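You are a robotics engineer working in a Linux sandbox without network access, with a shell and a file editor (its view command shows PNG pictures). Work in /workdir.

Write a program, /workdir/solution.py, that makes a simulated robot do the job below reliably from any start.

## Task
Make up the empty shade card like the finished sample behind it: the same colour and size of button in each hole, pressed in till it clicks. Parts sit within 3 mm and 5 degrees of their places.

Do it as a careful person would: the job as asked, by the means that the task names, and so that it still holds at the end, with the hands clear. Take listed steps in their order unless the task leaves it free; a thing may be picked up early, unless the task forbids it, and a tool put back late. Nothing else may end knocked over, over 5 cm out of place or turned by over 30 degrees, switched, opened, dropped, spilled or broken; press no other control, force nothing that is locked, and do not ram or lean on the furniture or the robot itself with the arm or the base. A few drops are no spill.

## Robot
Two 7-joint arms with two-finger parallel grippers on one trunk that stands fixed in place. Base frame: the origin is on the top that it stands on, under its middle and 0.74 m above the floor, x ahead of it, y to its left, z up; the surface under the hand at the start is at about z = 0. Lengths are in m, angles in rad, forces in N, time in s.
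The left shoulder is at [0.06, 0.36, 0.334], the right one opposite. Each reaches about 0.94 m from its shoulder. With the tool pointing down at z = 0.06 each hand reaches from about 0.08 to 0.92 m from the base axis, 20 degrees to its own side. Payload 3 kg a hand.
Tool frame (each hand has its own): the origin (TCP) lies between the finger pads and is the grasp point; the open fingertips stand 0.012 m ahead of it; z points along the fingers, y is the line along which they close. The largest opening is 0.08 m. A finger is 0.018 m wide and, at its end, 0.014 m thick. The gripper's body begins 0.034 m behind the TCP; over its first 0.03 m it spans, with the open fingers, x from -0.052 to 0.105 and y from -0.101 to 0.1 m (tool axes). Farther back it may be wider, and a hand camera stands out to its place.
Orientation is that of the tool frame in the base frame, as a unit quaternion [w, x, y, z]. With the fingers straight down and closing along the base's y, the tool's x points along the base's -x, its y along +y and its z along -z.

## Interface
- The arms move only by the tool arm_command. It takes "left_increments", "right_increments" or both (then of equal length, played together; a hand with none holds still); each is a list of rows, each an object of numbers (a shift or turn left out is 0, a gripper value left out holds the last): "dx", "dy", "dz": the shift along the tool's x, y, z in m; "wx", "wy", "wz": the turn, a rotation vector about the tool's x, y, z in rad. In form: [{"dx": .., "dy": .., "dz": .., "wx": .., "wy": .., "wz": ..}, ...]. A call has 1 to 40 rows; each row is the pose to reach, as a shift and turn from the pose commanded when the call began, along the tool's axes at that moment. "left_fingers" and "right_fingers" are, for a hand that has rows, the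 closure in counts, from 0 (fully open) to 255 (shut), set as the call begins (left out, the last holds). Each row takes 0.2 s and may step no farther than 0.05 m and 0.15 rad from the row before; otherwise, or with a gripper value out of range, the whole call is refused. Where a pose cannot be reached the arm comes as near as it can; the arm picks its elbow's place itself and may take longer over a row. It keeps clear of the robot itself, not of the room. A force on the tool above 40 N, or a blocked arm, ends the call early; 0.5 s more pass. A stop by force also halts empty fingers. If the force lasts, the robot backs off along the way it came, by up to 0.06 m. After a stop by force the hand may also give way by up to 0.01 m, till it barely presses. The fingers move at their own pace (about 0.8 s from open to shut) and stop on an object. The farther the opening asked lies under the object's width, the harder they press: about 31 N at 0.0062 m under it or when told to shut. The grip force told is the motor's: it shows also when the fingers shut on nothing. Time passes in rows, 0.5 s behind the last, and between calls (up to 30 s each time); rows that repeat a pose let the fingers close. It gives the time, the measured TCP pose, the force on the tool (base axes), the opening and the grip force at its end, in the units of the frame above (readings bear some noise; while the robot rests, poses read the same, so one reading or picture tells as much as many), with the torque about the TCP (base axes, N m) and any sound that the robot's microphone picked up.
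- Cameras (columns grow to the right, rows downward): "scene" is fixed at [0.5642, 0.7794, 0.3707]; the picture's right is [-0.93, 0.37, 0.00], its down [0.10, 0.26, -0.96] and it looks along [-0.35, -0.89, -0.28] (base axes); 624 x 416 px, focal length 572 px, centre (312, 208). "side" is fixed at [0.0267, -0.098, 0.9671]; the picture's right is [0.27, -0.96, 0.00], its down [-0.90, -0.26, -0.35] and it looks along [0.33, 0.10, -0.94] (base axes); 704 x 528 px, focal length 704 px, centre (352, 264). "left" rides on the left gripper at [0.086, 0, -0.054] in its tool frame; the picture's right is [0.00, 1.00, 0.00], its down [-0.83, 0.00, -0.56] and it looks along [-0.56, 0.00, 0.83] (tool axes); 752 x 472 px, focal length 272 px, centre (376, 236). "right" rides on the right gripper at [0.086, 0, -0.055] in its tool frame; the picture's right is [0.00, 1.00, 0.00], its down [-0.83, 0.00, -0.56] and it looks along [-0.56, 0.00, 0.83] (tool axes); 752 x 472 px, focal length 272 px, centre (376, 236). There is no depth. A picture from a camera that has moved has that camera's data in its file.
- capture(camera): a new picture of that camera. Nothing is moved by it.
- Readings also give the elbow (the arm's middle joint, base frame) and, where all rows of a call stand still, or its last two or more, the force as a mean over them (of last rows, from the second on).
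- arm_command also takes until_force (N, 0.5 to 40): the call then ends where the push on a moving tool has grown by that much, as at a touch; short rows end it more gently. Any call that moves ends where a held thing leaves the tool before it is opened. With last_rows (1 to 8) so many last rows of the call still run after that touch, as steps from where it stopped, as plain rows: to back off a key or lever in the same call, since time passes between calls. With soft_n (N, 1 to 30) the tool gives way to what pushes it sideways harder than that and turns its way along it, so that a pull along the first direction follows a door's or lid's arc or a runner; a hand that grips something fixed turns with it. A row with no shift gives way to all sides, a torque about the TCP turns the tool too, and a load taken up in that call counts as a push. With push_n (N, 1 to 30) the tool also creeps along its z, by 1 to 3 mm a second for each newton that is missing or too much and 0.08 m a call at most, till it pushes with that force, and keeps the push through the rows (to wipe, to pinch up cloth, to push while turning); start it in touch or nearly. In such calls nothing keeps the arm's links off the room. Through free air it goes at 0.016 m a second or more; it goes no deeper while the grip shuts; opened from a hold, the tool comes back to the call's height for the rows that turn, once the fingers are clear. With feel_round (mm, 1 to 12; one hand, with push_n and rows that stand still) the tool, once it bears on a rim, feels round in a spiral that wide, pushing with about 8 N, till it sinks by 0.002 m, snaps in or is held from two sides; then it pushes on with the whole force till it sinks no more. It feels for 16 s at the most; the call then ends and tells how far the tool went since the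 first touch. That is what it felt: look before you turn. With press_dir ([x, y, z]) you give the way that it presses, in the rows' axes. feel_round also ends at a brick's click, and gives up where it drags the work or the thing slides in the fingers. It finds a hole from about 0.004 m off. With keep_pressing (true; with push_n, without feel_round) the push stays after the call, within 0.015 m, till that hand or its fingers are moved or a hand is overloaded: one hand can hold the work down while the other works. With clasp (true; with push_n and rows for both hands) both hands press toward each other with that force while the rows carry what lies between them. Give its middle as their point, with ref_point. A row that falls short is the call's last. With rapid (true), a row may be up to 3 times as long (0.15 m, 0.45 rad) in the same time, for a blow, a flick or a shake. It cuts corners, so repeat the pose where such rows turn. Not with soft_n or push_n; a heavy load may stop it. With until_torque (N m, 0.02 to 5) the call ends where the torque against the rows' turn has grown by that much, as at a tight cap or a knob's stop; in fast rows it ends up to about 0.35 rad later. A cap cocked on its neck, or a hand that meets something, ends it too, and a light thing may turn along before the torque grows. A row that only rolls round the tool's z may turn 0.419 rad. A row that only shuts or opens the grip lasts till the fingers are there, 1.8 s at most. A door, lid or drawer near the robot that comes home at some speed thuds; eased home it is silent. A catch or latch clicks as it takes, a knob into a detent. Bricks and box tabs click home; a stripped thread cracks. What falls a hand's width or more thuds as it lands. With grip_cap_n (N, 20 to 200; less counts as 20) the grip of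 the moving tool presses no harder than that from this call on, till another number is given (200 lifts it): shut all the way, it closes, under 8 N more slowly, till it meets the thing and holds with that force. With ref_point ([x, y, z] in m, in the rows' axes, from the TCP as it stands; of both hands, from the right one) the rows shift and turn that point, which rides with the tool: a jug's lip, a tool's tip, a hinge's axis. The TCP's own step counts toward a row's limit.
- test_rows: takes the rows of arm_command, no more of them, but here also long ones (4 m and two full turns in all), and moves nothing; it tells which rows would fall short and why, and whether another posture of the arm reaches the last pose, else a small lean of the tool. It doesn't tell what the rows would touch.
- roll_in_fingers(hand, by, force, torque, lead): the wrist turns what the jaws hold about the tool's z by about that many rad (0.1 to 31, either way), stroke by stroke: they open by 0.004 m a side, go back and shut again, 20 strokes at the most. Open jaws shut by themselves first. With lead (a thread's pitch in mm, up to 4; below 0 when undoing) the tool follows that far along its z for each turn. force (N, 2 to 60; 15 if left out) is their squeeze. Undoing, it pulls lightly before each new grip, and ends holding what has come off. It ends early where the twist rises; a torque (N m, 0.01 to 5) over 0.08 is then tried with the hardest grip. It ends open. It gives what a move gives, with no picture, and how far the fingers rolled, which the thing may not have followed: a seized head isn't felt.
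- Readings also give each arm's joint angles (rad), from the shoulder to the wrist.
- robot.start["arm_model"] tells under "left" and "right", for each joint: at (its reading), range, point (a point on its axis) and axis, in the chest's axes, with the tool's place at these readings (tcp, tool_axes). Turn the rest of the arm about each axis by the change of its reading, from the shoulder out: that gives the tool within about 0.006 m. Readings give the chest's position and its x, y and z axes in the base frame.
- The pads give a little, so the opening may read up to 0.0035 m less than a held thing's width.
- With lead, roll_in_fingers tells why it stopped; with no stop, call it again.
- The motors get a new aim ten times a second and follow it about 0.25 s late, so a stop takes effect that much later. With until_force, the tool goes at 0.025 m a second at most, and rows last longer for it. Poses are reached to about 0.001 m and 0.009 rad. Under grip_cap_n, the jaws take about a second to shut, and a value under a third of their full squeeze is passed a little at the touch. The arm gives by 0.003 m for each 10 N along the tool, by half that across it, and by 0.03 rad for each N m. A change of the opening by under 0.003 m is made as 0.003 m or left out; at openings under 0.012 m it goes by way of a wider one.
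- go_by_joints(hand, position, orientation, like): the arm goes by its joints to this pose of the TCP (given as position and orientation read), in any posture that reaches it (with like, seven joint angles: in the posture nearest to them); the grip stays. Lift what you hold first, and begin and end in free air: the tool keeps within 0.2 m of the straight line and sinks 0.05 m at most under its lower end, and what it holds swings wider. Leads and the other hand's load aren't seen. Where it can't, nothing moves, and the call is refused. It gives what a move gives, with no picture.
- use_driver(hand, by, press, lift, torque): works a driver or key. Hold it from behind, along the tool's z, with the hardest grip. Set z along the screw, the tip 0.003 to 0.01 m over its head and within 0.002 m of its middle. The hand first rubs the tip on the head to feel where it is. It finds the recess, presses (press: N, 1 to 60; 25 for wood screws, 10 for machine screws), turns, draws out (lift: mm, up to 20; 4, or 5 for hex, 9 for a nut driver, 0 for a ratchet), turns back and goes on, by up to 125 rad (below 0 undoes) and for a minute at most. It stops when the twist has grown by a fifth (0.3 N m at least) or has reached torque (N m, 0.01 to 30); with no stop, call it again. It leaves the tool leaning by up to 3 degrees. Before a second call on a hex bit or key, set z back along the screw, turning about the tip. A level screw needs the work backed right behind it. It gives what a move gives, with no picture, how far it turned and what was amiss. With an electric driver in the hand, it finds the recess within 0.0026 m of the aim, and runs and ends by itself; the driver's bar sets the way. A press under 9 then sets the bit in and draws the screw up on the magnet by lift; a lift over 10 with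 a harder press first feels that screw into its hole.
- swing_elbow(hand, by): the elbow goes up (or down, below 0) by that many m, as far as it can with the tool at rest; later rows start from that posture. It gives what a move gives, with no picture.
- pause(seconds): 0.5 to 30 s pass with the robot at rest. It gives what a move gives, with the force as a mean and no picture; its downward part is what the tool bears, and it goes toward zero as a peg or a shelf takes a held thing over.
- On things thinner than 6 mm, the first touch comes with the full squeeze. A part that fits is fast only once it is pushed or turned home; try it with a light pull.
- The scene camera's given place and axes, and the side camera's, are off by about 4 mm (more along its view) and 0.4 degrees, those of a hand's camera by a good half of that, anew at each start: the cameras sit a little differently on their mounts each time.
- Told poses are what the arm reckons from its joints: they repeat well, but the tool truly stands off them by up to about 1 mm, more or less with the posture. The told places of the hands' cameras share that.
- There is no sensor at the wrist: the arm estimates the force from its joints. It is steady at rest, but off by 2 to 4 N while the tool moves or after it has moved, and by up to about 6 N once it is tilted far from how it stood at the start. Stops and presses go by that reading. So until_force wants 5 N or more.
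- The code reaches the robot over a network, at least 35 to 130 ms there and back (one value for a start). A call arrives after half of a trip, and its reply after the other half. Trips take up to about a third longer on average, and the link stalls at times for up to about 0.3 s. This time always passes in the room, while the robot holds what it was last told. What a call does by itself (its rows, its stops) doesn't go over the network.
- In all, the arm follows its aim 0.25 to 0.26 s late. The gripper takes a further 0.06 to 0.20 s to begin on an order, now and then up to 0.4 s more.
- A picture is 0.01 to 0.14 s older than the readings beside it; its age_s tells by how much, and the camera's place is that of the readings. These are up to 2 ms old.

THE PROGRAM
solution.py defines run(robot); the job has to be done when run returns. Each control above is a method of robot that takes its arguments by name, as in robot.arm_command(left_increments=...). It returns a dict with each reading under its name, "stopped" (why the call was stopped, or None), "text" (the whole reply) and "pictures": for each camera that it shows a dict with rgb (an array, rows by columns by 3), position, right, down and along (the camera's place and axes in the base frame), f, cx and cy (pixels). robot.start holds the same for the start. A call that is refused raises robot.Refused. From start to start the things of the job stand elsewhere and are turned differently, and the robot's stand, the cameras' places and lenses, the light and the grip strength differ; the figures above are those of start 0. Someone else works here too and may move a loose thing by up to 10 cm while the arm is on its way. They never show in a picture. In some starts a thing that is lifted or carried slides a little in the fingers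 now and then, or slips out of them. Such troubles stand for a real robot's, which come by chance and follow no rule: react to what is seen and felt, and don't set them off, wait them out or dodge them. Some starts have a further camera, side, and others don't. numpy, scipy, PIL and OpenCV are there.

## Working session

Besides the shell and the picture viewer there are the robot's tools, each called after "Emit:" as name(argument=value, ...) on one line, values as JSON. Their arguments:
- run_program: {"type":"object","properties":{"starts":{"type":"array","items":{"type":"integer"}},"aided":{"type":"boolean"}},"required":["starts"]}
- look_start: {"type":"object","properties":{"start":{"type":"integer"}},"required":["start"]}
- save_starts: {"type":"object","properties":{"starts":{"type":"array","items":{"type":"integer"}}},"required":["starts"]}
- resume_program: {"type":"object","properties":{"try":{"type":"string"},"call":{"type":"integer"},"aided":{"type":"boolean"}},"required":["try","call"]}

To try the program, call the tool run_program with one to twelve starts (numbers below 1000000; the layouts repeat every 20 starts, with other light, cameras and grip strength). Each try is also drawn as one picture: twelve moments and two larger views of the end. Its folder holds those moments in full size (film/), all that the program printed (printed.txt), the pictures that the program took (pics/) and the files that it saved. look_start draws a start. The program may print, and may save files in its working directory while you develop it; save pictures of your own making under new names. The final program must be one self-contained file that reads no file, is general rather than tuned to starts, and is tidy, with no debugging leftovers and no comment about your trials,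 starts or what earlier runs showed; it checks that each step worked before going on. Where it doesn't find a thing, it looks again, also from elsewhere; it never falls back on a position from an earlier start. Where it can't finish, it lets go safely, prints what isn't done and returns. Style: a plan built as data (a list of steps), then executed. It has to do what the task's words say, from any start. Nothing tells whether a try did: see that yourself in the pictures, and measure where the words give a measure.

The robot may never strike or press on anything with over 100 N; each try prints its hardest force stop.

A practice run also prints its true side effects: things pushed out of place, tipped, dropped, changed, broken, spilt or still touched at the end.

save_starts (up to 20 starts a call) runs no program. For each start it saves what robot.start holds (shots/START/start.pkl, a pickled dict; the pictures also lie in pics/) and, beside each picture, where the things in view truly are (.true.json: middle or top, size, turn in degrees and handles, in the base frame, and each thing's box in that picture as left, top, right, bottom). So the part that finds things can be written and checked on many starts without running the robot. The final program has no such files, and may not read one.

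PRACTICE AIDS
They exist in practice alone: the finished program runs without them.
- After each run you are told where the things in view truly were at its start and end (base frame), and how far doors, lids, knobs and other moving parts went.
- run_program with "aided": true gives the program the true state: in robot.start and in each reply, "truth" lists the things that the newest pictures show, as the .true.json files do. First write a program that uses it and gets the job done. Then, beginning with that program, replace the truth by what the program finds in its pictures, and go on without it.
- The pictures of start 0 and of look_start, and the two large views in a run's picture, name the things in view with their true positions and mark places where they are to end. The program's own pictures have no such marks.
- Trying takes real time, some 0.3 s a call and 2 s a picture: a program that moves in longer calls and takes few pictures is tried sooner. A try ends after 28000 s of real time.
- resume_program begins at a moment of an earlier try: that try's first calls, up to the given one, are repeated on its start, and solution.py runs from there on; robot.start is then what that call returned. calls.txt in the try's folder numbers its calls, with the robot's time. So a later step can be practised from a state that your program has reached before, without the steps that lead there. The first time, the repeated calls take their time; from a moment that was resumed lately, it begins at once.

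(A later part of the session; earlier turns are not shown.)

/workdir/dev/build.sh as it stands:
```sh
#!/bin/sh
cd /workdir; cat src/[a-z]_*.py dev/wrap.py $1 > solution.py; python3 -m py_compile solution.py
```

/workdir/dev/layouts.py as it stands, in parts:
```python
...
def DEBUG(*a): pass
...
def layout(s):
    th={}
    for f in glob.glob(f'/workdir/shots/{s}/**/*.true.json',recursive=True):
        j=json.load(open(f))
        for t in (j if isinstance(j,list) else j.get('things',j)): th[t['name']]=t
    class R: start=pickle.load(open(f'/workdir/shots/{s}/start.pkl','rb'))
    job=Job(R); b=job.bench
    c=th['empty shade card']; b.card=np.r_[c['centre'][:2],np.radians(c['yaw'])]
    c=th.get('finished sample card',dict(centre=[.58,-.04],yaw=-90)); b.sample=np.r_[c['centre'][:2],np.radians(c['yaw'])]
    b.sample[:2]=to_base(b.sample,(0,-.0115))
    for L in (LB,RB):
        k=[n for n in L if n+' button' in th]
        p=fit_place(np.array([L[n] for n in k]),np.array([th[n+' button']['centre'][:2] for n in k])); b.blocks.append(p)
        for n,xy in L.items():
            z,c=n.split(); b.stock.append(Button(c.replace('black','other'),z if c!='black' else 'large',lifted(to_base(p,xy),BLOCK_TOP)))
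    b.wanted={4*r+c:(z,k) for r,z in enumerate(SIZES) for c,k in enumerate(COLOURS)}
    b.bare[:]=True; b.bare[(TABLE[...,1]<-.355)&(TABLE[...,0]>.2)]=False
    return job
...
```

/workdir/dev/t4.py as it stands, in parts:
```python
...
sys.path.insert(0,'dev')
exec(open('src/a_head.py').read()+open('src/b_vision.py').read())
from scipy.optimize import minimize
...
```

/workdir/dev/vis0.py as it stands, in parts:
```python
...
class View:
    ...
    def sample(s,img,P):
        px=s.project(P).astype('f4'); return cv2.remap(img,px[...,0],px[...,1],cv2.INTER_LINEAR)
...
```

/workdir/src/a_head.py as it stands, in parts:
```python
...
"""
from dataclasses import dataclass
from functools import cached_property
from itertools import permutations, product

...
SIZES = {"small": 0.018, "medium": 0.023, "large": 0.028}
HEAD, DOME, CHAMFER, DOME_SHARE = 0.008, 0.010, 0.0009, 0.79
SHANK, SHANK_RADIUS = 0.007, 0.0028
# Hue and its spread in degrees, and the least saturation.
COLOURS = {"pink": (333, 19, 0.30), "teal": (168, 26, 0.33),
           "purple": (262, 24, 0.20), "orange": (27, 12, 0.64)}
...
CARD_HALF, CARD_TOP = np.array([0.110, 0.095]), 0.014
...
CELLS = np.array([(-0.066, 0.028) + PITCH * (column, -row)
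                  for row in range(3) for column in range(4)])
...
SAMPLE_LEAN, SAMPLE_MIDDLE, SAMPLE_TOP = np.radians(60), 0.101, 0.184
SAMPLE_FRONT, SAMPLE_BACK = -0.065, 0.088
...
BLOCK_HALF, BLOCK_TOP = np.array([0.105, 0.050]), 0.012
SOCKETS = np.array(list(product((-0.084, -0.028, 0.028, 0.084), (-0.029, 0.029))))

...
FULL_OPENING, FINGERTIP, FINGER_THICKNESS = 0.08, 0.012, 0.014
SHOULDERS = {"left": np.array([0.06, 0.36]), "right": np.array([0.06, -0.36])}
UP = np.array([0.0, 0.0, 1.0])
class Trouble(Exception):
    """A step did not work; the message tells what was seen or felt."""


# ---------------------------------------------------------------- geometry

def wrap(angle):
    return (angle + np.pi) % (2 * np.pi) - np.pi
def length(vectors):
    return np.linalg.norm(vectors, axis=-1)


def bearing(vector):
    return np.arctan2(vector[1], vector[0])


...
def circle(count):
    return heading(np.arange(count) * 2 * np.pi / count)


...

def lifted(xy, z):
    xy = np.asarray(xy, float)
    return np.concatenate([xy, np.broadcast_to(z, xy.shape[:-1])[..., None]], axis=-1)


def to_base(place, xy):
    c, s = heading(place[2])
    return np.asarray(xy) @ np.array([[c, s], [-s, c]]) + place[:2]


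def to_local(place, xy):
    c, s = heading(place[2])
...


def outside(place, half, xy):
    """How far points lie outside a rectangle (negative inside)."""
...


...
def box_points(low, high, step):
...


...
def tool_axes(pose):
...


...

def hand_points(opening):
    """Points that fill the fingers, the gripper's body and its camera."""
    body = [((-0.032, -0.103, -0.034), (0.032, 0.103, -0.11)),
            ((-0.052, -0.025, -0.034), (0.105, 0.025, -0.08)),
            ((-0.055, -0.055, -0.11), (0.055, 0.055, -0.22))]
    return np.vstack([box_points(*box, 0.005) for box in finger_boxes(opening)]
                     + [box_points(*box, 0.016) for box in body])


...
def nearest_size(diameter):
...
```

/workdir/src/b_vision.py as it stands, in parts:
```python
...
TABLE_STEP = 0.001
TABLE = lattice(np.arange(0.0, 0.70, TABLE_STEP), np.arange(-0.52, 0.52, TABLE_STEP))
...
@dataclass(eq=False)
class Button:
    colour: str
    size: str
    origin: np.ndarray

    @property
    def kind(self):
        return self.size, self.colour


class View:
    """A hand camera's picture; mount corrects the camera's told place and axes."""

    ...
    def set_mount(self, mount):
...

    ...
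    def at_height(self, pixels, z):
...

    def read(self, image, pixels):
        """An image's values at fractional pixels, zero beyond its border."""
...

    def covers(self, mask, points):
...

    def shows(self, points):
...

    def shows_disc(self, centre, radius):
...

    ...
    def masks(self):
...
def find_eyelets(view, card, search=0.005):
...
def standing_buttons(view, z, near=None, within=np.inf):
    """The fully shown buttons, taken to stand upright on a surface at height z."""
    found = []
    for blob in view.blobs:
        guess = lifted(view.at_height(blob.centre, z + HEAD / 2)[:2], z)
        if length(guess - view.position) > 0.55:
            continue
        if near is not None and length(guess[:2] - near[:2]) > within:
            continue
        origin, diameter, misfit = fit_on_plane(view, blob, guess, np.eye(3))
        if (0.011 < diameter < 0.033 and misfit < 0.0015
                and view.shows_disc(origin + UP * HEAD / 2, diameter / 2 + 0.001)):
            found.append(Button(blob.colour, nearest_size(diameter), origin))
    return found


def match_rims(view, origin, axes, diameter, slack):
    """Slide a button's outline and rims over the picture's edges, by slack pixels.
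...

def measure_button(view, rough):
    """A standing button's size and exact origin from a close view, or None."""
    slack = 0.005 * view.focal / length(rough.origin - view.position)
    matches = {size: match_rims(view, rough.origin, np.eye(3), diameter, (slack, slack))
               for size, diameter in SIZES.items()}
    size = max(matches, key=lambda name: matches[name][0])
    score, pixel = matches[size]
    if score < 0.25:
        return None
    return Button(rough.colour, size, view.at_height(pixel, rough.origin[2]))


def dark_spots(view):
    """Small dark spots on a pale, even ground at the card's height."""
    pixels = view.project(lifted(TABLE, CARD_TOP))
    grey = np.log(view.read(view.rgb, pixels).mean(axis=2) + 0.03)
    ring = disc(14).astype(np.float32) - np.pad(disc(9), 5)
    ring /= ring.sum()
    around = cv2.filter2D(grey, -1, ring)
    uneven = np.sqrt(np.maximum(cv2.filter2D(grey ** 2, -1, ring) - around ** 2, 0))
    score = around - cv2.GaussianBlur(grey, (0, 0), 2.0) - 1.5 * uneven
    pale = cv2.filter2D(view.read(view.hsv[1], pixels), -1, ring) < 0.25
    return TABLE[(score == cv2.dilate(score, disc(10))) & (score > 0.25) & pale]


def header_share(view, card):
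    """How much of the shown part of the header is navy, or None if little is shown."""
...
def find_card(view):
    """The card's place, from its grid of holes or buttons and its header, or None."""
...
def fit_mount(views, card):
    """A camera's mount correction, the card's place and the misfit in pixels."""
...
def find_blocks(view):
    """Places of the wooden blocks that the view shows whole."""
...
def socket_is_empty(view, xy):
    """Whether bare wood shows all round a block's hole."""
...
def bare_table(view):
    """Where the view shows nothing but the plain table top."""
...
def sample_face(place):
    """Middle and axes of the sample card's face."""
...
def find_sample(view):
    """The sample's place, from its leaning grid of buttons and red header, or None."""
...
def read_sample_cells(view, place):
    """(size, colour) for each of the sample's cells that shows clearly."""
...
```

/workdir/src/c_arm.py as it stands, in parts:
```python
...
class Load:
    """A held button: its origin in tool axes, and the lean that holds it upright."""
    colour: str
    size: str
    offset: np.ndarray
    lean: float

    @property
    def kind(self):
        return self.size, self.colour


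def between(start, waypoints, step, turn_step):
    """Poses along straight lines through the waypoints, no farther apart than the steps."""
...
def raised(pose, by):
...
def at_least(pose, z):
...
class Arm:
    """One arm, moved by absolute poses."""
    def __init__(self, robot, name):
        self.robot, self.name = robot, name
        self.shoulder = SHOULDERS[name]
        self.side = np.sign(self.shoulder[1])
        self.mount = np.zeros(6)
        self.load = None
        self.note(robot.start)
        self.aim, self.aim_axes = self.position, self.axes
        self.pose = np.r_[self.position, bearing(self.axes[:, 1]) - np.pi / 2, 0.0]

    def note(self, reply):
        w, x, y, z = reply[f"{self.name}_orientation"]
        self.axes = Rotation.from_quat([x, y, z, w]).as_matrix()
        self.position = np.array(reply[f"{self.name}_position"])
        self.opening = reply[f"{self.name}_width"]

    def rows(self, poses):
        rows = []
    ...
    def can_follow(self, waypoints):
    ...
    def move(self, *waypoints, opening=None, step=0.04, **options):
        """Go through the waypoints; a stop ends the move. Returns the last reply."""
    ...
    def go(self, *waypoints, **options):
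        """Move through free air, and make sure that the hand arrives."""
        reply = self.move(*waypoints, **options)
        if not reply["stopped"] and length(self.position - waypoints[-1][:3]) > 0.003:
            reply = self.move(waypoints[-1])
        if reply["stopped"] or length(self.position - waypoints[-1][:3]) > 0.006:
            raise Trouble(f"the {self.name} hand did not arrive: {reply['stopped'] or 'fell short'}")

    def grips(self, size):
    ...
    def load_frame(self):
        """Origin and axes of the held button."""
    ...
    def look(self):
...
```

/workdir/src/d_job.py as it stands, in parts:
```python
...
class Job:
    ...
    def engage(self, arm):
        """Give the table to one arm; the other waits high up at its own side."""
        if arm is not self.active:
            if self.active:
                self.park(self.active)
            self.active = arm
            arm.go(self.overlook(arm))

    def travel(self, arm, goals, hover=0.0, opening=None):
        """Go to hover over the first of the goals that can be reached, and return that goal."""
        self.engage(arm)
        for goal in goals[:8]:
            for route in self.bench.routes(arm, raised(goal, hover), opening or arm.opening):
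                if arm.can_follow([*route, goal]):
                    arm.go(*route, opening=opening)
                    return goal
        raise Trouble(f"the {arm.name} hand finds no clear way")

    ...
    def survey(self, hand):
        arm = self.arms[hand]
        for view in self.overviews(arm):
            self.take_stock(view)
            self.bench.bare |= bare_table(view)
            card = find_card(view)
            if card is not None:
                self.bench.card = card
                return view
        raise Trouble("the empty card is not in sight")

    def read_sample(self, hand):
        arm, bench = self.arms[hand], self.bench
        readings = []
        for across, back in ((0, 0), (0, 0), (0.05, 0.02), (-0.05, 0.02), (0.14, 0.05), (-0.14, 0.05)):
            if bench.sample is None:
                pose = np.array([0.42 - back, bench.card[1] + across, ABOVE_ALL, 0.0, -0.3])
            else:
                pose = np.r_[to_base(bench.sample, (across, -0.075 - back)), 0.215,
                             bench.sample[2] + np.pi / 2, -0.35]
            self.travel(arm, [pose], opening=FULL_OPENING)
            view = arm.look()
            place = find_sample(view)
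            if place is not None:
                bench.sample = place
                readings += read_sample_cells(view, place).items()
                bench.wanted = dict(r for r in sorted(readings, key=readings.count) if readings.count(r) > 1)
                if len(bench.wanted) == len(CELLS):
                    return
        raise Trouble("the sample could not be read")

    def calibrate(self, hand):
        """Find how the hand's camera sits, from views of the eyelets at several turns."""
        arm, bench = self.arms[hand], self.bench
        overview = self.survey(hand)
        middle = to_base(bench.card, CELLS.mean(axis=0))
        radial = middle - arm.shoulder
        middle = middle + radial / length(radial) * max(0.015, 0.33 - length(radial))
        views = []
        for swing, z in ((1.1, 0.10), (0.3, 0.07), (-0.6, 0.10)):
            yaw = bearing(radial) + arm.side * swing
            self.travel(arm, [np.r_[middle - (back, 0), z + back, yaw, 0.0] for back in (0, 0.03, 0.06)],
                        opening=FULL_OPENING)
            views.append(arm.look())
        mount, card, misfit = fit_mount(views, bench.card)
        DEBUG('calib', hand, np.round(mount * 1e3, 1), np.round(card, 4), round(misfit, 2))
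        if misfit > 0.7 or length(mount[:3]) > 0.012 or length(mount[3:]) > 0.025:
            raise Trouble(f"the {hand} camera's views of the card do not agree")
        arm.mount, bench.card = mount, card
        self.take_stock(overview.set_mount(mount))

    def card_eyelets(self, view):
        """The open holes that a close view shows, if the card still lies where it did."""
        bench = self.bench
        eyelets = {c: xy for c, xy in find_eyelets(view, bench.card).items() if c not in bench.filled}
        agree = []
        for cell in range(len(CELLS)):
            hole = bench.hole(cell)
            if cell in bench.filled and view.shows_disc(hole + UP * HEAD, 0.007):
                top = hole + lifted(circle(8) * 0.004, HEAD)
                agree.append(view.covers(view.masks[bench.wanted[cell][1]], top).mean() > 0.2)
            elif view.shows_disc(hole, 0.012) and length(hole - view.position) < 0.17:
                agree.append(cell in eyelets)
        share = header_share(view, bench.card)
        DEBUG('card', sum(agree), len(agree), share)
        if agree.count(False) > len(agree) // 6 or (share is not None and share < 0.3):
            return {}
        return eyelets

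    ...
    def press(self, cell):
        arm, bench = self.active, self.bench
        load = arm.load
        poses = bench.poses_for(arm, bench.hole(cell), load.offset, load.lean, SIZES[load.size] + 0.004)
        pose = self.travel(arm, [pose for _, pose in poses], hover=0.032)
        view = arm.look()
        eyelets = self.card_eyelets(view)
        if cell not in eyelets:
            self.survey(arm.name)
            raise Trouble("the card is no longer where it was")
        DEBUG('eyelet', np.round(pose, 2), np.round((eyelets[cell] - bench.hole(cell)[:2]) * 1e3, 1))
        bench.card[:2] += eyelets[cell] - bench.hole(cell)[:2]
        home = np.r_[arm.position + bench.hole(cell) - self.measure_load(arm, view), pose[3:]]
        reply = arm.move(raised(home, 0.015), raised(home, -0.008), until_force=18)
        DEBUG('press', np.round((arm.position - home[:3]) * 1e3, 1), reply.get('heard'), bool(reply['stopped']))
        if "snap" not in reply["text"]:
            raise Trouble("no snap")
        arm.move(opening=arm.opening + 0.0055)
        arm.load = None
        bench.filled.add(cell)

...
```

```bash
cd /workdir && git init -q 2>/dev/null; printf 'runs\nshots\npics\nstart0\n*.png\n*.jpg\n__pycache__\n*.pkl\n' > .gitignore; git add -A >/dev/null 2>&1; git -c user.name=a -c user.email=a@b commit -qm v1; rm src/d_job.py
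cat > src/d_bench.py <<'E'
# ------------------------------------------------------------ the workplace

CRUISE, ABOVE_ALL = 0.06, 0.23
GRIP_HEIGHT = FINGERTIP + 0.0006  # of the TCP over a button's origin
HUB = np.array([0.33, 0.0])
NEAREST, FARTHEST = 0.272, 0.77  # a hand's working range from its own shoulder
PILLARS = [(SHOULDERS["left"], 0.094), (SHOULDERS["right"], 0.094), (np.array([0.0, 0.005]), 0.08)]
TALL_GAP, LOW_GAP = 0.012, 0.001


def dragged(block, pin, shift):
    """Where a block trails to when the button at pin is drawn along by shift."""
    place, local, step = block.copy(), to_local(block, pin), shift / 6
    for count in range(1, 7):
        lever = to_base(place, local) - place[:2]
        place[2] += (lever[0] * step[1] - lever[1] * step[0]) / (lever @ lever + BLOCK_SWAY ** 2)
        place[:2] += pin + count * step - to_base(place, local)
    return place


class Bench:
    """What is known of the things on the table, and the room that they leave."""

    def __init__(self):
        self.card = self.sample = None
        self.blocks = []
        self.stock = []
        self.wanted = {}
        self.filled = set()
        self.bare = np.zeros(TABLE.shape[:2], bool)

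    def hole(self, cell):
        return lifted(to_base(self.card, CELLS[cell]), CARD_TOP)

    def slabs(self):
        blocks = [(place, BLOCK_HALF, BLOCK_TOP) for place in self.blocks]
        return blocks + ([] if self.card is None else [(self.card, CARD_HALF, CARD_TOP)])

    def note_blocks(self, view):
        """Bring the blocks that a view shows, and the buttons in them, up to date."""
        buttons = standing_buttons(view, BLOCK_TOP)
        for block in find_blocks(view):
            if not view.shows(lifted(to_base(block, SOCKETS * 1.2), BLOCK_TOP)).all():
                continue
            before = [b for b in self.blocks if length(b[:2] - block[:2]) < 0.16]
            self.stock = [button for button in self.stock
                          if all(outside(b, BLOCK_HALF, button.origin) > 0 for b in [block, *before])]
            self.blocks = [b for b in self.blocks if length(b[:2] - block[:2]) >= 0.16] + [block]
            for socket in to_base(block, SOCKETS):
                here = [b for b in buttons if length(b.origin[:2] - socket) < 0.009]
                if here:
                    self.stock.append(here[0])
                elif not socket_is_empty(view, socket):
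                    self.stock.append(Button("spare", SIZES["large"], lifted(socket, BLOCK_TOP)))

    def button_for(self, cell):
        """The button in stock that is likeliest to be the one for a cell, or None."""
        size, colour = self.wanted[cell]
        matches = [b for b in self.stock if b.colour == colour and (b.size == size or not b.measured)]
        return min(matches, key=lambda b: abs(b.diameter - SIZES[size]), default=None)

    def is_stocked(self):
        """Whether there are as many buttons of each colour as the open holes need."""
        needed = [colour for cell, (_, colour) in self.wanted.items() if cell not in self.filled]
        return not Counter(needed) - Counter(button.colour for button in self.stock)

    def tall_gap(self, points):
        """The gaps between points and the sample or the robot's pillars."""
        gaps = [length(points[:, :2] - centre) - radius for centre, radius in PILLARS]
        if self.sample is None:
            gaps.append(points[:, 2] - SAMPLE_TOP)
        else:
            across, depth = to_local(self.sample, points).T
            middle, axes = sample_face(self.sample)
            gaps.append(np.max([np.abs(across) - CARD_HALF[0], depth - SAMPLE_BACK,
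                                SAMPLE_FRONT - depth, points[:, 2] - SAMPLE_TOP,
                                (points - middle) @ axes[:, 2] - DOME - 0.004], axis=0))
        return np.min(gaps, axis=0)

    def button_gap(self, points, apart_from):
        """The least gap between points and the buttons other than the one at a spot."""
        others = [(button.origin, SIZES[button.size]) for button in self.stock]
        others += [(self.hole(cell), SIZES[self.wanted[cell][0]]) for cell in self.filled]
        points = points[points[:, 2] < 0.04]
        gaps = [np.maximum(length(points[:, :2] - origin[:2]) - diameter / 2,
                           points[:, 2] - origin[2] - DOME)
                for origin, diameter in others if length(origin[:2] - apart_from[:2]) > 0.012]
        return np.min(gaps, initial=1.0)

    def cluttered(self, xy):
        """Which spots may hold things of unknown height."""
        index = np.round((xy - TABLE[0, 0]) / TABLE_STEP).astype(int)
        known = self.bare[tuple(np.clip(index, 0, np.array(self.bare.shape) - 1).T)]
        for place, half, _ in self.slabs():
            known |= outside(place, half, xy) < 0.02
        return ~known

    def awkwardness(self, arm, pose, opening, origin):
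        """A cost for a pose of the hand at the button at origin; infinite without room."""
        points = pose[:3] + hand_points(opening) @ tool_axes(pose).T
        tall, low = self.tall_gap(points).min(), self.button_gap(points, origin)
        if tall < TALL_GAP or low < LOW_GAP:
            return np.inf
        radial = origin[:2] - arm.shoulder
        return (0.5 * abs(pose[3] - bearing(radial)) + 3 * abs(length(radial) - 0.42)
                + 40 * max(0, 0.04 - tall) + 150 * max(0, 0.007 - low)
                + 10 * self.cluttered(points[points[:, 2] < 0.12, :2]).mean())

    def poses_for(self, arm, origin, offset, lean, opening):
        """(cost, pose) for the ways to bring a point of the hand, at offset, to origin."""
        radial = origin[:2] - arm.shoulder
        if not NEAREST < length(radial) < FARTHEST:
            return []
        found = []
        for swing in np.arange(-2.1, 1.3, 0.15):
            pose = np.r_[origin, bearing(radial) + arm.side * swing, lean]
            pose[:3] -= tool_axes(pose) @ offset
            found.append((self.awkwardness(arm, pose, opening, origin), pose))
        return cheapest_first(found)

    def drags(self, button, cell):
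        """(cost, spare, shift) for the ways to draw a button's block to where a hand has room."""
        block = min(self.blocks, key=lambda place: outside(place, BLOCK_HALF, button.origin))
        spares = [b for b in self.stock
                  if b.colour == "spare" and outside(block, BLOCK_HALF, b.origin) < 0]
        shoulders = [s for s in SHOULDERS.values() if length(self.hole(cell)[:2] - s) > NEAREST]
        footprint = box_points(-BLOCK_HALF, BLOCK_HALF, 0.02)
        found = []
        for spare, way, distance in product(spares, circle(24), np.arange(0.02, 0.11, 0.01)):
            place = dragged(block, spare.origin[:2], way * distance)
            spot = to_base(place, to_local(block, button.origin))
            covered = to_base(place, footprint)
            if (self.tall_gap(lifted([spot], 0.08))[0] > 0.085
                    and any(NEAREST + 0.01 < length(spot - s) < FARTHEST for s in shoulders)
                    and self.tall_gap(lifted(covered, 0.0)).min() > 0.005):
                overlap = max(0, 0.008 - outside(self.card, CARD_HALF, covered).min())
                cost = distance + 4 * overlap + 2 * self.cluttered(covered).mean()
                found.append((cost, spare, way * distance))
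        return cheapest_first(found)

    def routes(self, arm, goal, opening):
        """Lists of waypoints to a goal that keep the hand clear, the shortest first."""
        def gate(pose, z):
            way = HUB - pose[:2]
            return at_least(pose + np.r_[way * min(1, 0.12 / (length(way) + 1e-6)), 0, 0, 0], z)

        def gap(pose):
            return self.tall_gap(pose[:3] + hand @ tool_axes(pose).T).min()

        hand, start = hand_points(opening), arm.pose
        leave = [raised(start, 0.012), at_least(start, CRUISE)] if start[2] < CRUISE - 0.012 else []
        arrive = [at_least(goal, CRUISE), goal] if goal[2] < CRUISE - 0.005 else [goal]
        needed = min(TALL_GAP, gap(start)) - 0.002
        for middle in ([], *([gate(start, z), gate(goal, z)] for z in (CRUISE, 0.15, ABOVE_ALL)),
                       [at_least(start, ABOVE_ALL), at_least(goal, ABOVE_ALL)]):
            route = leave + middle + arrive
            if all(gap(pose) > needed for pose in between(start, route, 0.015, 0.12)):
                yield route


E
cat > src/e_job.py <<'E'
# ------------------------------------------------------------------ the job

HOVER = 0.034  # from this far above its goal the camera sees past the fingers and their load
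PLAY, LET_GO = 0.014, 0.0055  # how much the fingers open beyond a button, before and after
# Where to try for a hole, in mm along and across the camera's view.
TRIES = [(0, 0), (1.5, 0), (-1.5, 0), (0, 1.3), (0, -1.3), (3, 0), (-3, 0), (4.5, 0), (-4.5, 0)]


def grip_offset(lean):
    """Where a standing button's origin is to lie in the tool, the fingertips just clear."""
    return np.array([0.0, 0.0, GRIP_HEIGHT + 0.009 * abs(lean)])


class Job:
    def __init__(self, robot):
        self.arms = {name: Arm(robot, name) for name in SHOULDERS}
        self.bench = Bench()
        self.active = None
        self.drawn = []

    def name(self, cell):
        return "the {} {} button".format(*self.bench.wanted[cell])

    # Getting about

    def overlook(self, arm):
        return np.array([0.40, arm.side * 0.13, 0.26, 0.0, 0.42])

    def park(self, arm):
        if arm is self.active and (arm.pose[2] < ABOVE_ALL or arm.side * arm.pose[1] < 0):
            self.travel(arm, [np.r_[HUB + (0.04, arm.side * 0.1), ABOVE_ALL, 0.0, 0.0]])
        arm.go(np.array([0.42, arm.side * 0.38, 0.56, 0.0, 0.0]), opening=FULL_OPENING)
        if arm is self.active:
            self.active = None

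    def clear_hands(self):
        for arm in self.arms.values():
            self.park(arm)

    def engage(self, arm):
        """Give the table to one arm; the other waits high up at its own side."""
        if arm is not self.active:
            if self.active:
                self.park(self.active)
            self.active = arm
            arm.go(self.overlook(arm))

    def travel(self, arm, goals, hover=0.0, opening=None):
        """Go to hover over the first of the goals that can be reached, and return that goal."""
        self.engage(arm)
        for goal in goals[:8]:
            for route in self.bench.routes(arm, raised(goal, hover), opening or arm.opening):
                if arm.can_follow([*route, goal]):
                    if opening and arm.pose[2] < CRUISE - 0.012:
                        arm.go(route.pop(0))
                    arm.go(*route, opening=opening)
                    return goal
        raise OutOfReach(f"the {arm.name} hand finds no clear way")

    # Looking

    def overviews(self, arm, side):
        """Views of the table, each from another spot, beginning at one side."""
        self.engage(arm)
        for x, y, z, lean in ((0.40, 0.13, 0.26, 0.42), (0.34, 0.13, 0.26, 0.55), (0.40, -0.13, 0.26, 0.42),
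                              (0.34, -0.13, 0.26, 0.55), (0.47, 0.0, 0.30, 0.45), (0.36, 0.0, 0.34, 0.5)):
            pose = np.array([x, side * y, z, 0.0, lean])
            if length(arm.pose - pose) > 0.01:
                self.travel(arm, [pose], opening=None if arm.load else FULL_OPENING)
            yield arm.look()

    def survey(self, hand, side=None):
        """Find the card and the blocks; returns the view that showed the card."""
        arm, bench = self.arms[hand], self.bench
        for view in self.overviews(arm, side or arm.side):
            bench.note_blocks(view)
            bench.bare |= bare_table(view)
            card = find_card(view)
            if card is not None:
                bench.card = card
                return view
        raise Trouble("the empty card is not in sight")

    def take_stock(self):
        views = self.overviews(self.active, self.active.side)
        while not self.bench.is_stocked() and (view := next(views, None)):
            self.bench.note_blocks(view)
            self.bench.bare |= bare_table(view)

    def read_sample(self, hand):
        arm, bench = self.arms[hand], self.bench
        readings = []
        for across, back in ((0, 0), (0, 0), (0.05, 0.02), (-0.05, 0.02), (0.14, 0.05), (-0.14, 0.05)):
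            if bench.sample is None:
                pose = np.array([0.42 - back, bench.card[1] + across, ABOVE_ALL, 0.0, -0.3])
            else:
                pose = np.r_[to_base(bench.sample, (across, -0.075 - back)), 0.215,
                             bench.sample[2] + np.pi / 2, -0.35]
            self.travel(arm, [pose], opening=FULL_OPENING)
            view = arm.look()
            place = find_sample(view)
            if place is not None:
                bench.sample = place
                readings += read_sample_cells(view, place).items()
                bench.wanted = dict(r for r in sorted(readings, key=readings.count) if readings.count(r) > 1)
                if len(bench.wanted) == len(CELLS):
                    return
        raise Trouble("the sample could not be read")

    def calibrate(self, hand):
        """Find how the hand's camera sits, from views of the eyelets at several turns."""
        arm, bench = self.arms[hand], self.bench
        overview = self.survey(hand)
        middle = to_base(bench.card, CELLS.mean(axis=0))
        radial = middle - arm.shoulder
        middle = middle + radial / length(radial) * max(0.015, 0.33 - length(radial))
        views = []
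        for swing, z in ((1.1, 0.10), (0.3, 0.07), (-0.6, 0.10)):
            yaw = bearing(radial) + arm.side * swing
            self.travel(arm, [np.r_[middle - (back, 0), z + back, yaw, 0.0] for back in (0, 0.03, 0.06)],
                        opening=FULL_OPENING)
            views.append(arm.look())
        mount, card, misfit = fit_mount(views, bench.card)
        DEBUG('calib', hand, np.round(mount * 1e3, 1), np.round(card, 4), round(misfit, 2))
        if misfit > 0.7 or length(mount[:3]) > 0.015 or length(mount[3:]) > 0.025:
            raise Trouble(f"the {hand} camera's views of the card do not agree")
        arm.mount, bench.card = mount, card
        bench.note_blocks(overview.set_mount(mount))

    def card_eyelets(self, view):
        """The open holes that a close view shows, if the card still lies where it did."""
        bench = self.bench
        eyelets = {c: xy for c, xy in find_eyelets(view, bench.card).items() if c not in bench.filled}
        agree = []
        for cell in range(len(CELLS)):
            hole = bench.hole(cell)
            if cell in bench.filled and view.shows_disc(hole + UP * HEAD, 0.007):
                top = hole + lifted(circle(8) * 0.004, HEAD)
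                agree.append(view.covers(view.masks[bench.wanted[cell][1]], top).mean() > 0.2)
            elif view.shows_disc(hole, 0.012) and length(hole - view.position) < 0.17:
                agree.append(cell in eyelets)
        share = header_share(view, bench.card)
        DEBUG('card', sum(agree), len(agree), share)
        if agree.count(False) > len(agree) // 6 or (share is not None and share < 0.3):
            return {}
        return eyelets

    # Handling buttons

    def ways_to_take(self, button, cell=None):
        """(cost, arm, poses) for the arms that can take a button, and bring it to a cell."""
        bench, ways = self.bench, []
        for arm, lean in product(self.arms.values(), (0.0, -0.2)):
            offset, width = grip_offset(lean), SIZES[button.size]
            puts = takes = bench.poses_for(arm, button.origin, offset, lean, width + PLAY)
            if takes and cell is not None:
                puts = bench.poses_for(arm, bench.hole(cell), offset, lean, width + 0.004)
            if puts:
                cost = takes[0][0] + puts[0][0] + 20 * abs(lean) + 1.5 * (arm is not self.active)
                ways.append((cost, arm, [pose for _, pose in takes]))
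        return cheapest_first(ways)

    def approach(self, button, cell=None):
        """Hover over a standing button and measure it; returns the pose that grips it."""
        for _, arm, poses in self.ways_to_take(button, cell):
            with suppress(OutOfReach):
                pose = self.travel(arm, poses, HOVER, SIZES[button.size] + PLAY)
                break
        else:
            raise OutOfReach(f"the {button.colour} button is out of reach")
        seen = measure_button(arm.look(), button)
        if seen is None:
            self.bench.stock.remove(button)
            self.survey(arm.name, np.copysign(1, button.origin[1]))
            raise Trouble(f"the {button.colour} button is no longer where it was")
        DEBUG('seen', arm.name, np.round(pose, 2), seen.colour, seen.size, np.round((seen.origin - button.origin) * 1e3, 1))
        pose = pose + np.r_[seen.origin - button.origin, 0, 0]
        button.diameter, button.origin, button.measured = seen.diameter, seen.origin, True
        return pose

    def grip(self, button, pose):
        arm, wide = self.active, SIZES[button.size] + PLAY
        arm.go(raised(pose, 0.018), opening=wide)
        arm.go(pose, until_force=12)
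        arm.move(opening=0.0)
        if not arm.grips(button.size):
            arm.move(opening=wide)
            raise Trouble(f"the fingers did not close on a {button.size} button")

    def draw(self, spare, shift):
        """Slide a block over the table, with a spare button in it for a handle."""
        pose = self.approach(spare)
        self.grip(spare, pose)
        arm, start = self.active, self.active.position
        arm.move(pose + np.r_[shift, 0.001, 0, 0], step=0.005, until_force=12)
        arm.move(opening=arm.opening + LET_GO)
        made = (arm.position - start)[:2]
        DEBUG('draw', np.round(shift, 3), np.round(made, 3), [np.round(dragged(b, spare.origin[:2], made), 3) for b in self.bench.blocks])
        self.survey(arm.name, np.copysign(1, spare.origin[1]))
        DEBUG('drawn', np.round(self.bench.blocks, 3).tolist())
        return spare.origin[:2] + made, made

    def make_room(self, button, cell):
        drags = self.bench.drags(button, cell)
        if not drags:
            raise OutOfReach(f"{self.name(cell)} is out of reach")
        self.drawn.append(self.draw(*drags[0][1:]))

    def put_blocks_back(self):
        while self.drawn:
            spot, shift = self.drawn[-1]
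            for spare in [b for b in self.bench.stock if length(b.origin[:2] - spot) < 0.015]:
                self.draw(spare, -shift)
            self.drawn.pop()

    def fetch(self, cell, button):
        """Take a button from its block, if it turns out to be the one for the cell."""
        try:
            pose = self.approach(button, cell)
        except OutOfReach:
            return self.make_room(button, cell)
        if button.kind == self.bench.wanted[cell]:
            arm = self.active
            self.grip(button, pose)
            self.bench.stock.remove(button)
            offset = (button.origin - arm.position) @ arm.axes * (1, 0, 1)
            arm.load = Load(button.colour, button.size, offset, pose[4])

    def measure_load(self, view):
        """See how deep the button now sits in the fingers."""
        arm, load = self.active, self.active.load
        origin, axes = arm.load_frame()
        score, pixel = match_rims(view, origin, axes, SIZES[load.size], (4, 16))
        ray = view.ray(pixel)
        seen = view.position + ray * ((origin - view.position) @ axes[:, 0]) / (ray @ axes[:, 0])
        DEBUG('load', round(score, 2), np.round((seen - origin) @ arm.axes * 1e3, 1), np.round(load.offset * 1e3, 1))
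        DEBUG('DATA', dict(pick=seen.tolist(), hand=view.at_height(pixel, origin[2]).tolist(), name=f'{load.size} {load.colour} button', yaw=float(arm.pose[3])))
        load.offset = (seen - arm.position) @ arm.axes

    def line_up(self, cell):
        """Carry the button over its hole and look at both; returns the pose that seats it."""
        arm, bench, load = self.active, self.bench, self.active.load
        poses = bench.poses_for(arm, bench.hole(cell), load.offset, load.lean, SIZES[load.size] + 0.004)
        pose = self.travel(arm, [pose for _, pose in poses], HOVER)
        view = arm.look()
        eyelets = self.card_eyelets(view)
        if cell not in eyelets:
            self.survey(arm.name)
            raise Trouble("the card is no longer where it was")
        DEBUG('eyelet', np.round(pose, 2), np.round((eyelets[cell] - bench.hole(cell)[:2]) * 1e3, 1))
        DEBUG('HOLE', dict(cell=cell, hole=eyelets[cell].tolist()))
        bench.card[:2] += eyelets[cell] - bench.hole(cell)[:2]
        self.measure_load(view)
        return np.r_[bench.hole(cell) - arm.axes @ load.offset, pose[3:]]

    def insert(self, cell):
        """Feel the held button's shank into its hole, press, and let go."""
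        arm, bench, load = self.active, self.bench, self.active.load
        home = self.line_up(cell)
        arm.heard_snap = False
        for shift in TRIES:
            aim = np.r_[to_base(home[[0, 1, 3]], np.array(shift) / 1000), home[2:]]
            arm.go(at_least(arm.pose, home[2] + SHANK + 0.004), raised(aim, SHANK + 0.004))
            arm.move(raised(aim, -0.005), step=0.002, until_force=9)
            DEBUG('press', shift, np.round((arm.position - home[:3]) * 1e3, 1), arm.heard_snap)
            if arm.heard_snap or arm.position[2] - home[2] < 0.003:
                break
        else:
            raise Trouble(f"{self.name(cell)} does not go into its hole")
        arm.load = None
        arm.move(opening=SIZES[load.size] + 0.004)
        if arm.heard_snap:
            bench.filled.add(cell)
        else:
            bench.stock.append(Button(load.colour, SIZES[load.size], bench.hole(cell) + UP * PROUD, True))

    def press_home(self, cell, button):
        """Press the button that stands in a hole with the shut fingers, till it snaps."""
        pose = self.approach(button)
        arm = self.active
        top = raised(pose, DOME)
        arm.heard_snap = False
        arm.go(raised(top, 0.005), raised(top, 0.005), opening=0.001)
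        for force in (12, 22):
            arm.move(raised(top, -0.012), step=0.002, until_force=force)
            DEBUG('top', force, np.round((arm.position - top[:3]) * 1e3, 1), arm.heard_snap)
            if arm.heard_snap:
                self.bench.stock.remove(button)
                self.bench.filled.add(cell)
                return
        raise Trouble(f"{self.name(cell)} is in its hole but did not click")

    def fill(self, cell):
        """Get a cell's button home, from wherever it is now."""
        bench = self.bench
        for _ in range(8):
            button = bench.button_for(cell)
            if cell in bench.filled:
                return
            elif self.active.load:
                self.insert(cell)
            elif button is None:
                self.take_stock()
                raise Trouble(f"{self.name(cell)} is not in sight")
            elif length(button.origin - bench.hole(cell)) < 0.005:
                self.press_home(cell, button)
            else:
                self.fetch(cell, button)
        raise Trouble(f"{self.name(cell)} is not in yet")


def run(robot):
    job = Job(robot)
    plan = [(job.clear_hands,), (job.survey, "right"), (job.read_sample, "right"), (job.calibrate, "right"),
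            (job.calibrate, "left"), (job.take_stock,)]

    def execute(plan):
        for action, *args in plan:
            for attempt in range(3):
                try:
                    DEBUG('STEP', action.__name__, args)
                    action(*args)
                    break
                except Trouble as trouble:
                    print(action.__name__, args, str(trouble)[:60])
                    DEBUG('TROUBLE', trouble)
                    robot.capture(camera="scene")
            if job.active and job.active.load:
                return
    execute(plan)

    def key(cell):
        button = job.bench.button_for(cell)
        ways = button and job.ways_to_take(button, cell)
        return (ways[0][1].name if ways else 'z', -cell)
    execute([(job.fill, c) for c in sorted(range(12), key=key)] + [(job.put_blocks_back,), (job.survey, "right"), (job.clear_hands,)])
E
python3 - <<'E'
import re
def sub(f,a,b):
    s=open(f).read(); assert s.count(a)==1,(f,a,s.count(a)); open(f,'w').write(s.replace(a,b))
H,V,A='src/a_head.py','src/b_vision.py','src/c_arm.py'
sub(H,"from dataclasses import dataclass\nfrom functools import cached_property\n","from collections import Counter\nfrom contextlib import suppress\nfrom dataclasses import dataclass\nfrom functools import cached_property, lru_cache\n")
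sub(H,"SHANK, SHANK_RADIUS = 0.007, 0.0028\n","SHANK, SHANK_RADIUS = 0.007, 0.0028\nPROUD = 0.001  # how high a button stands in its hole until it snaps\n")
sub(H,"SOCKETS = np.array(","BLOCK_SWAY = 0.075  # the radius at which a sliding block's friction acts\nSOCKETS = np.array(")
sub(H,'''was seen or felt."""
''','''was seen or felt."""


class OutOfReach(Trouble):
    """There is no clear way for a hand to a place."""
''')
sub(H,"def hand_points(opening):","@lru_cache\ndef hand_points(opening):")
sub(H,"def lifted(xy, z):",'''def cheapest_first(options):
    """Options that begin with their cost, sorted, without the impossible ones."""
    return sorted((option for option in options if option[0] < np.inf), key=lambda option: option[0])


def lifted(xy, z):''')
sub(V,'''class Button:
    colour: str
    size: str
    origin: np.ndarray

''','''class Button:
    """A loose button; its diameter is a guess until it is measured from close by."""
    colour: str
    diameter: float
    origin: np.ndarray
    measured: bool = False

    @property
    def size(self):
        return nearest_size(self.diameter)

''')
sub(V,"Button(blob.colour, nearest_size(diameter), origin)","Button(blob.colour, diameter, origin)")
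s=open(V).read(); i=s.index("def measure_button"); j=s.index("def dark_spots")
s=s[:i]+'''def measure_button(view, expected):
    """The button that stands about as expected, measured in a close view, or None."""
    rough = expected.origin
    if expected.colour in COLOURS:
        near = [button.origin for button in standing_buttons(view, rough[2], rough, 0.015)
                if button.colour == expected.colour]
        if not near:
            return None
        rough = near[0]
    slack = 0.005 * view.focal / length(rough - view.position)
    matches = [(*match_rims(view, rough, np.eye(3), diameter, (slack, slack)), diameter)
               for diameter in SIZES.values()]
    score, pixel, diameter = max(matches, key=lambda match: match[0])
    DEBUG('rims', [round(m[0], 2) for m in matches])
    if score < 0.25:
        return None
    return Button(expected.colour, diameter, view.at_height(pixel, rough[2]), measured=True)


'''+s[j:]
open(V,'w').write(s)
sub(A,"        self.load = None\n        self.note(","        self.load = None\n        self.heard_snap = False\n        self.note(")
sub(A,'''_width"]
''','''_width"]
        self.heard_snap |= "snap" in str(reply.get("heard"))
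''')
sub(A,'''        reply = self.move(*waypoints, **options)
''','''        reply = self.move(*waypoints, **options)
        if self.load and not self.grips(self.load.size):
            self.load = None
            raise Trouble("the button slipped out of the fingers")
''')
sub(A,'''    lean: float

    @property
    def kind(self):
        return self.size, self.colour
''','''    lean: float
''')
E
sh dev/build.sh; python3 --version; cat >> dev/layouts.py <<'E'
    import time
    for cell,kind in b.wanted.items():
        bt=[x for x in b.stock if x.kind==kind][0]
        if min(length(bt.origin[:2]-s) for s in SHOULDERS.values())<.17:
            t=time.time(); d=b.drags(bt,cell); print('   ',kind,round(time.time()-t,1),[(round(c,3),np.round(sp.origin[:2],2).tolist(),np.round(sh,3).tolist()) for c,sp,sh in d[:1]])
E
sed -i "s/Button(c.replace('black','other'),z if c!='black' else 'large',/Button(c.replace('black','spare'),SIZES[z if c!='black' else 'large'],/" dev/layouts.py; python3 dev/layouts.py
```

```text
Python 3.13.15
0 []
    ('small', 'teal') 0.1 [(np.float64(0.02), [0.25, -0.22], [0.017, 0.01])]
1 []
2 []
3 []
4 []
5 []
6 [(('small', 'teal'), [0.17, -0.27], 'take', [], 'put', ['left', 'right'])]
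    ('small', 'teal') 0.2 [(np.float64(0.05), [0.21, -0.21], [0.048, 0.013])]
7 [(('small', 'teal'), [0.17, -0.29], 'take', [], 'put', ['left', 'right'])]
    ('small', 'teal') 0.2 [(np.float64(0.06), [0.28, -0.23], [0.06, 0.0])]
    ('medium', 'teal') 0.2 [(np.float64(0.02), [0.22, -0.23], [0.02, 0.0])]
8 []
    ('large', 'teal') 0.1 [(np.float64(0.03), [0.24, 0.21], [0.008, -0.029])]
9 []
    ('small', 'teal') 0.2 [(np.float64(0.03), [0.21, -0.19], [0.021, 0.021])]
10 []
    ('small', 'teal') 0.2 [(np.float64(0.02), [0.26, -0.22], [0.02, 0.0])]
11 []
12 []
13 []
14 []
15 []
16 []
17 []
18 [(('small', 'teal'), [0.18, -0.32], 'take', [], 'put', ['left', 'right'])]
    ('small', 'teal') 0.1 [(np.float64(0.05), [0.3, -0.26], [0.048, 0.013])]
    ('medium', 'teal') 0.1 [(np.float64(0.02), [0.24, -0.26], [0.019, 0.005])]
19 []bash: git: command not found
```

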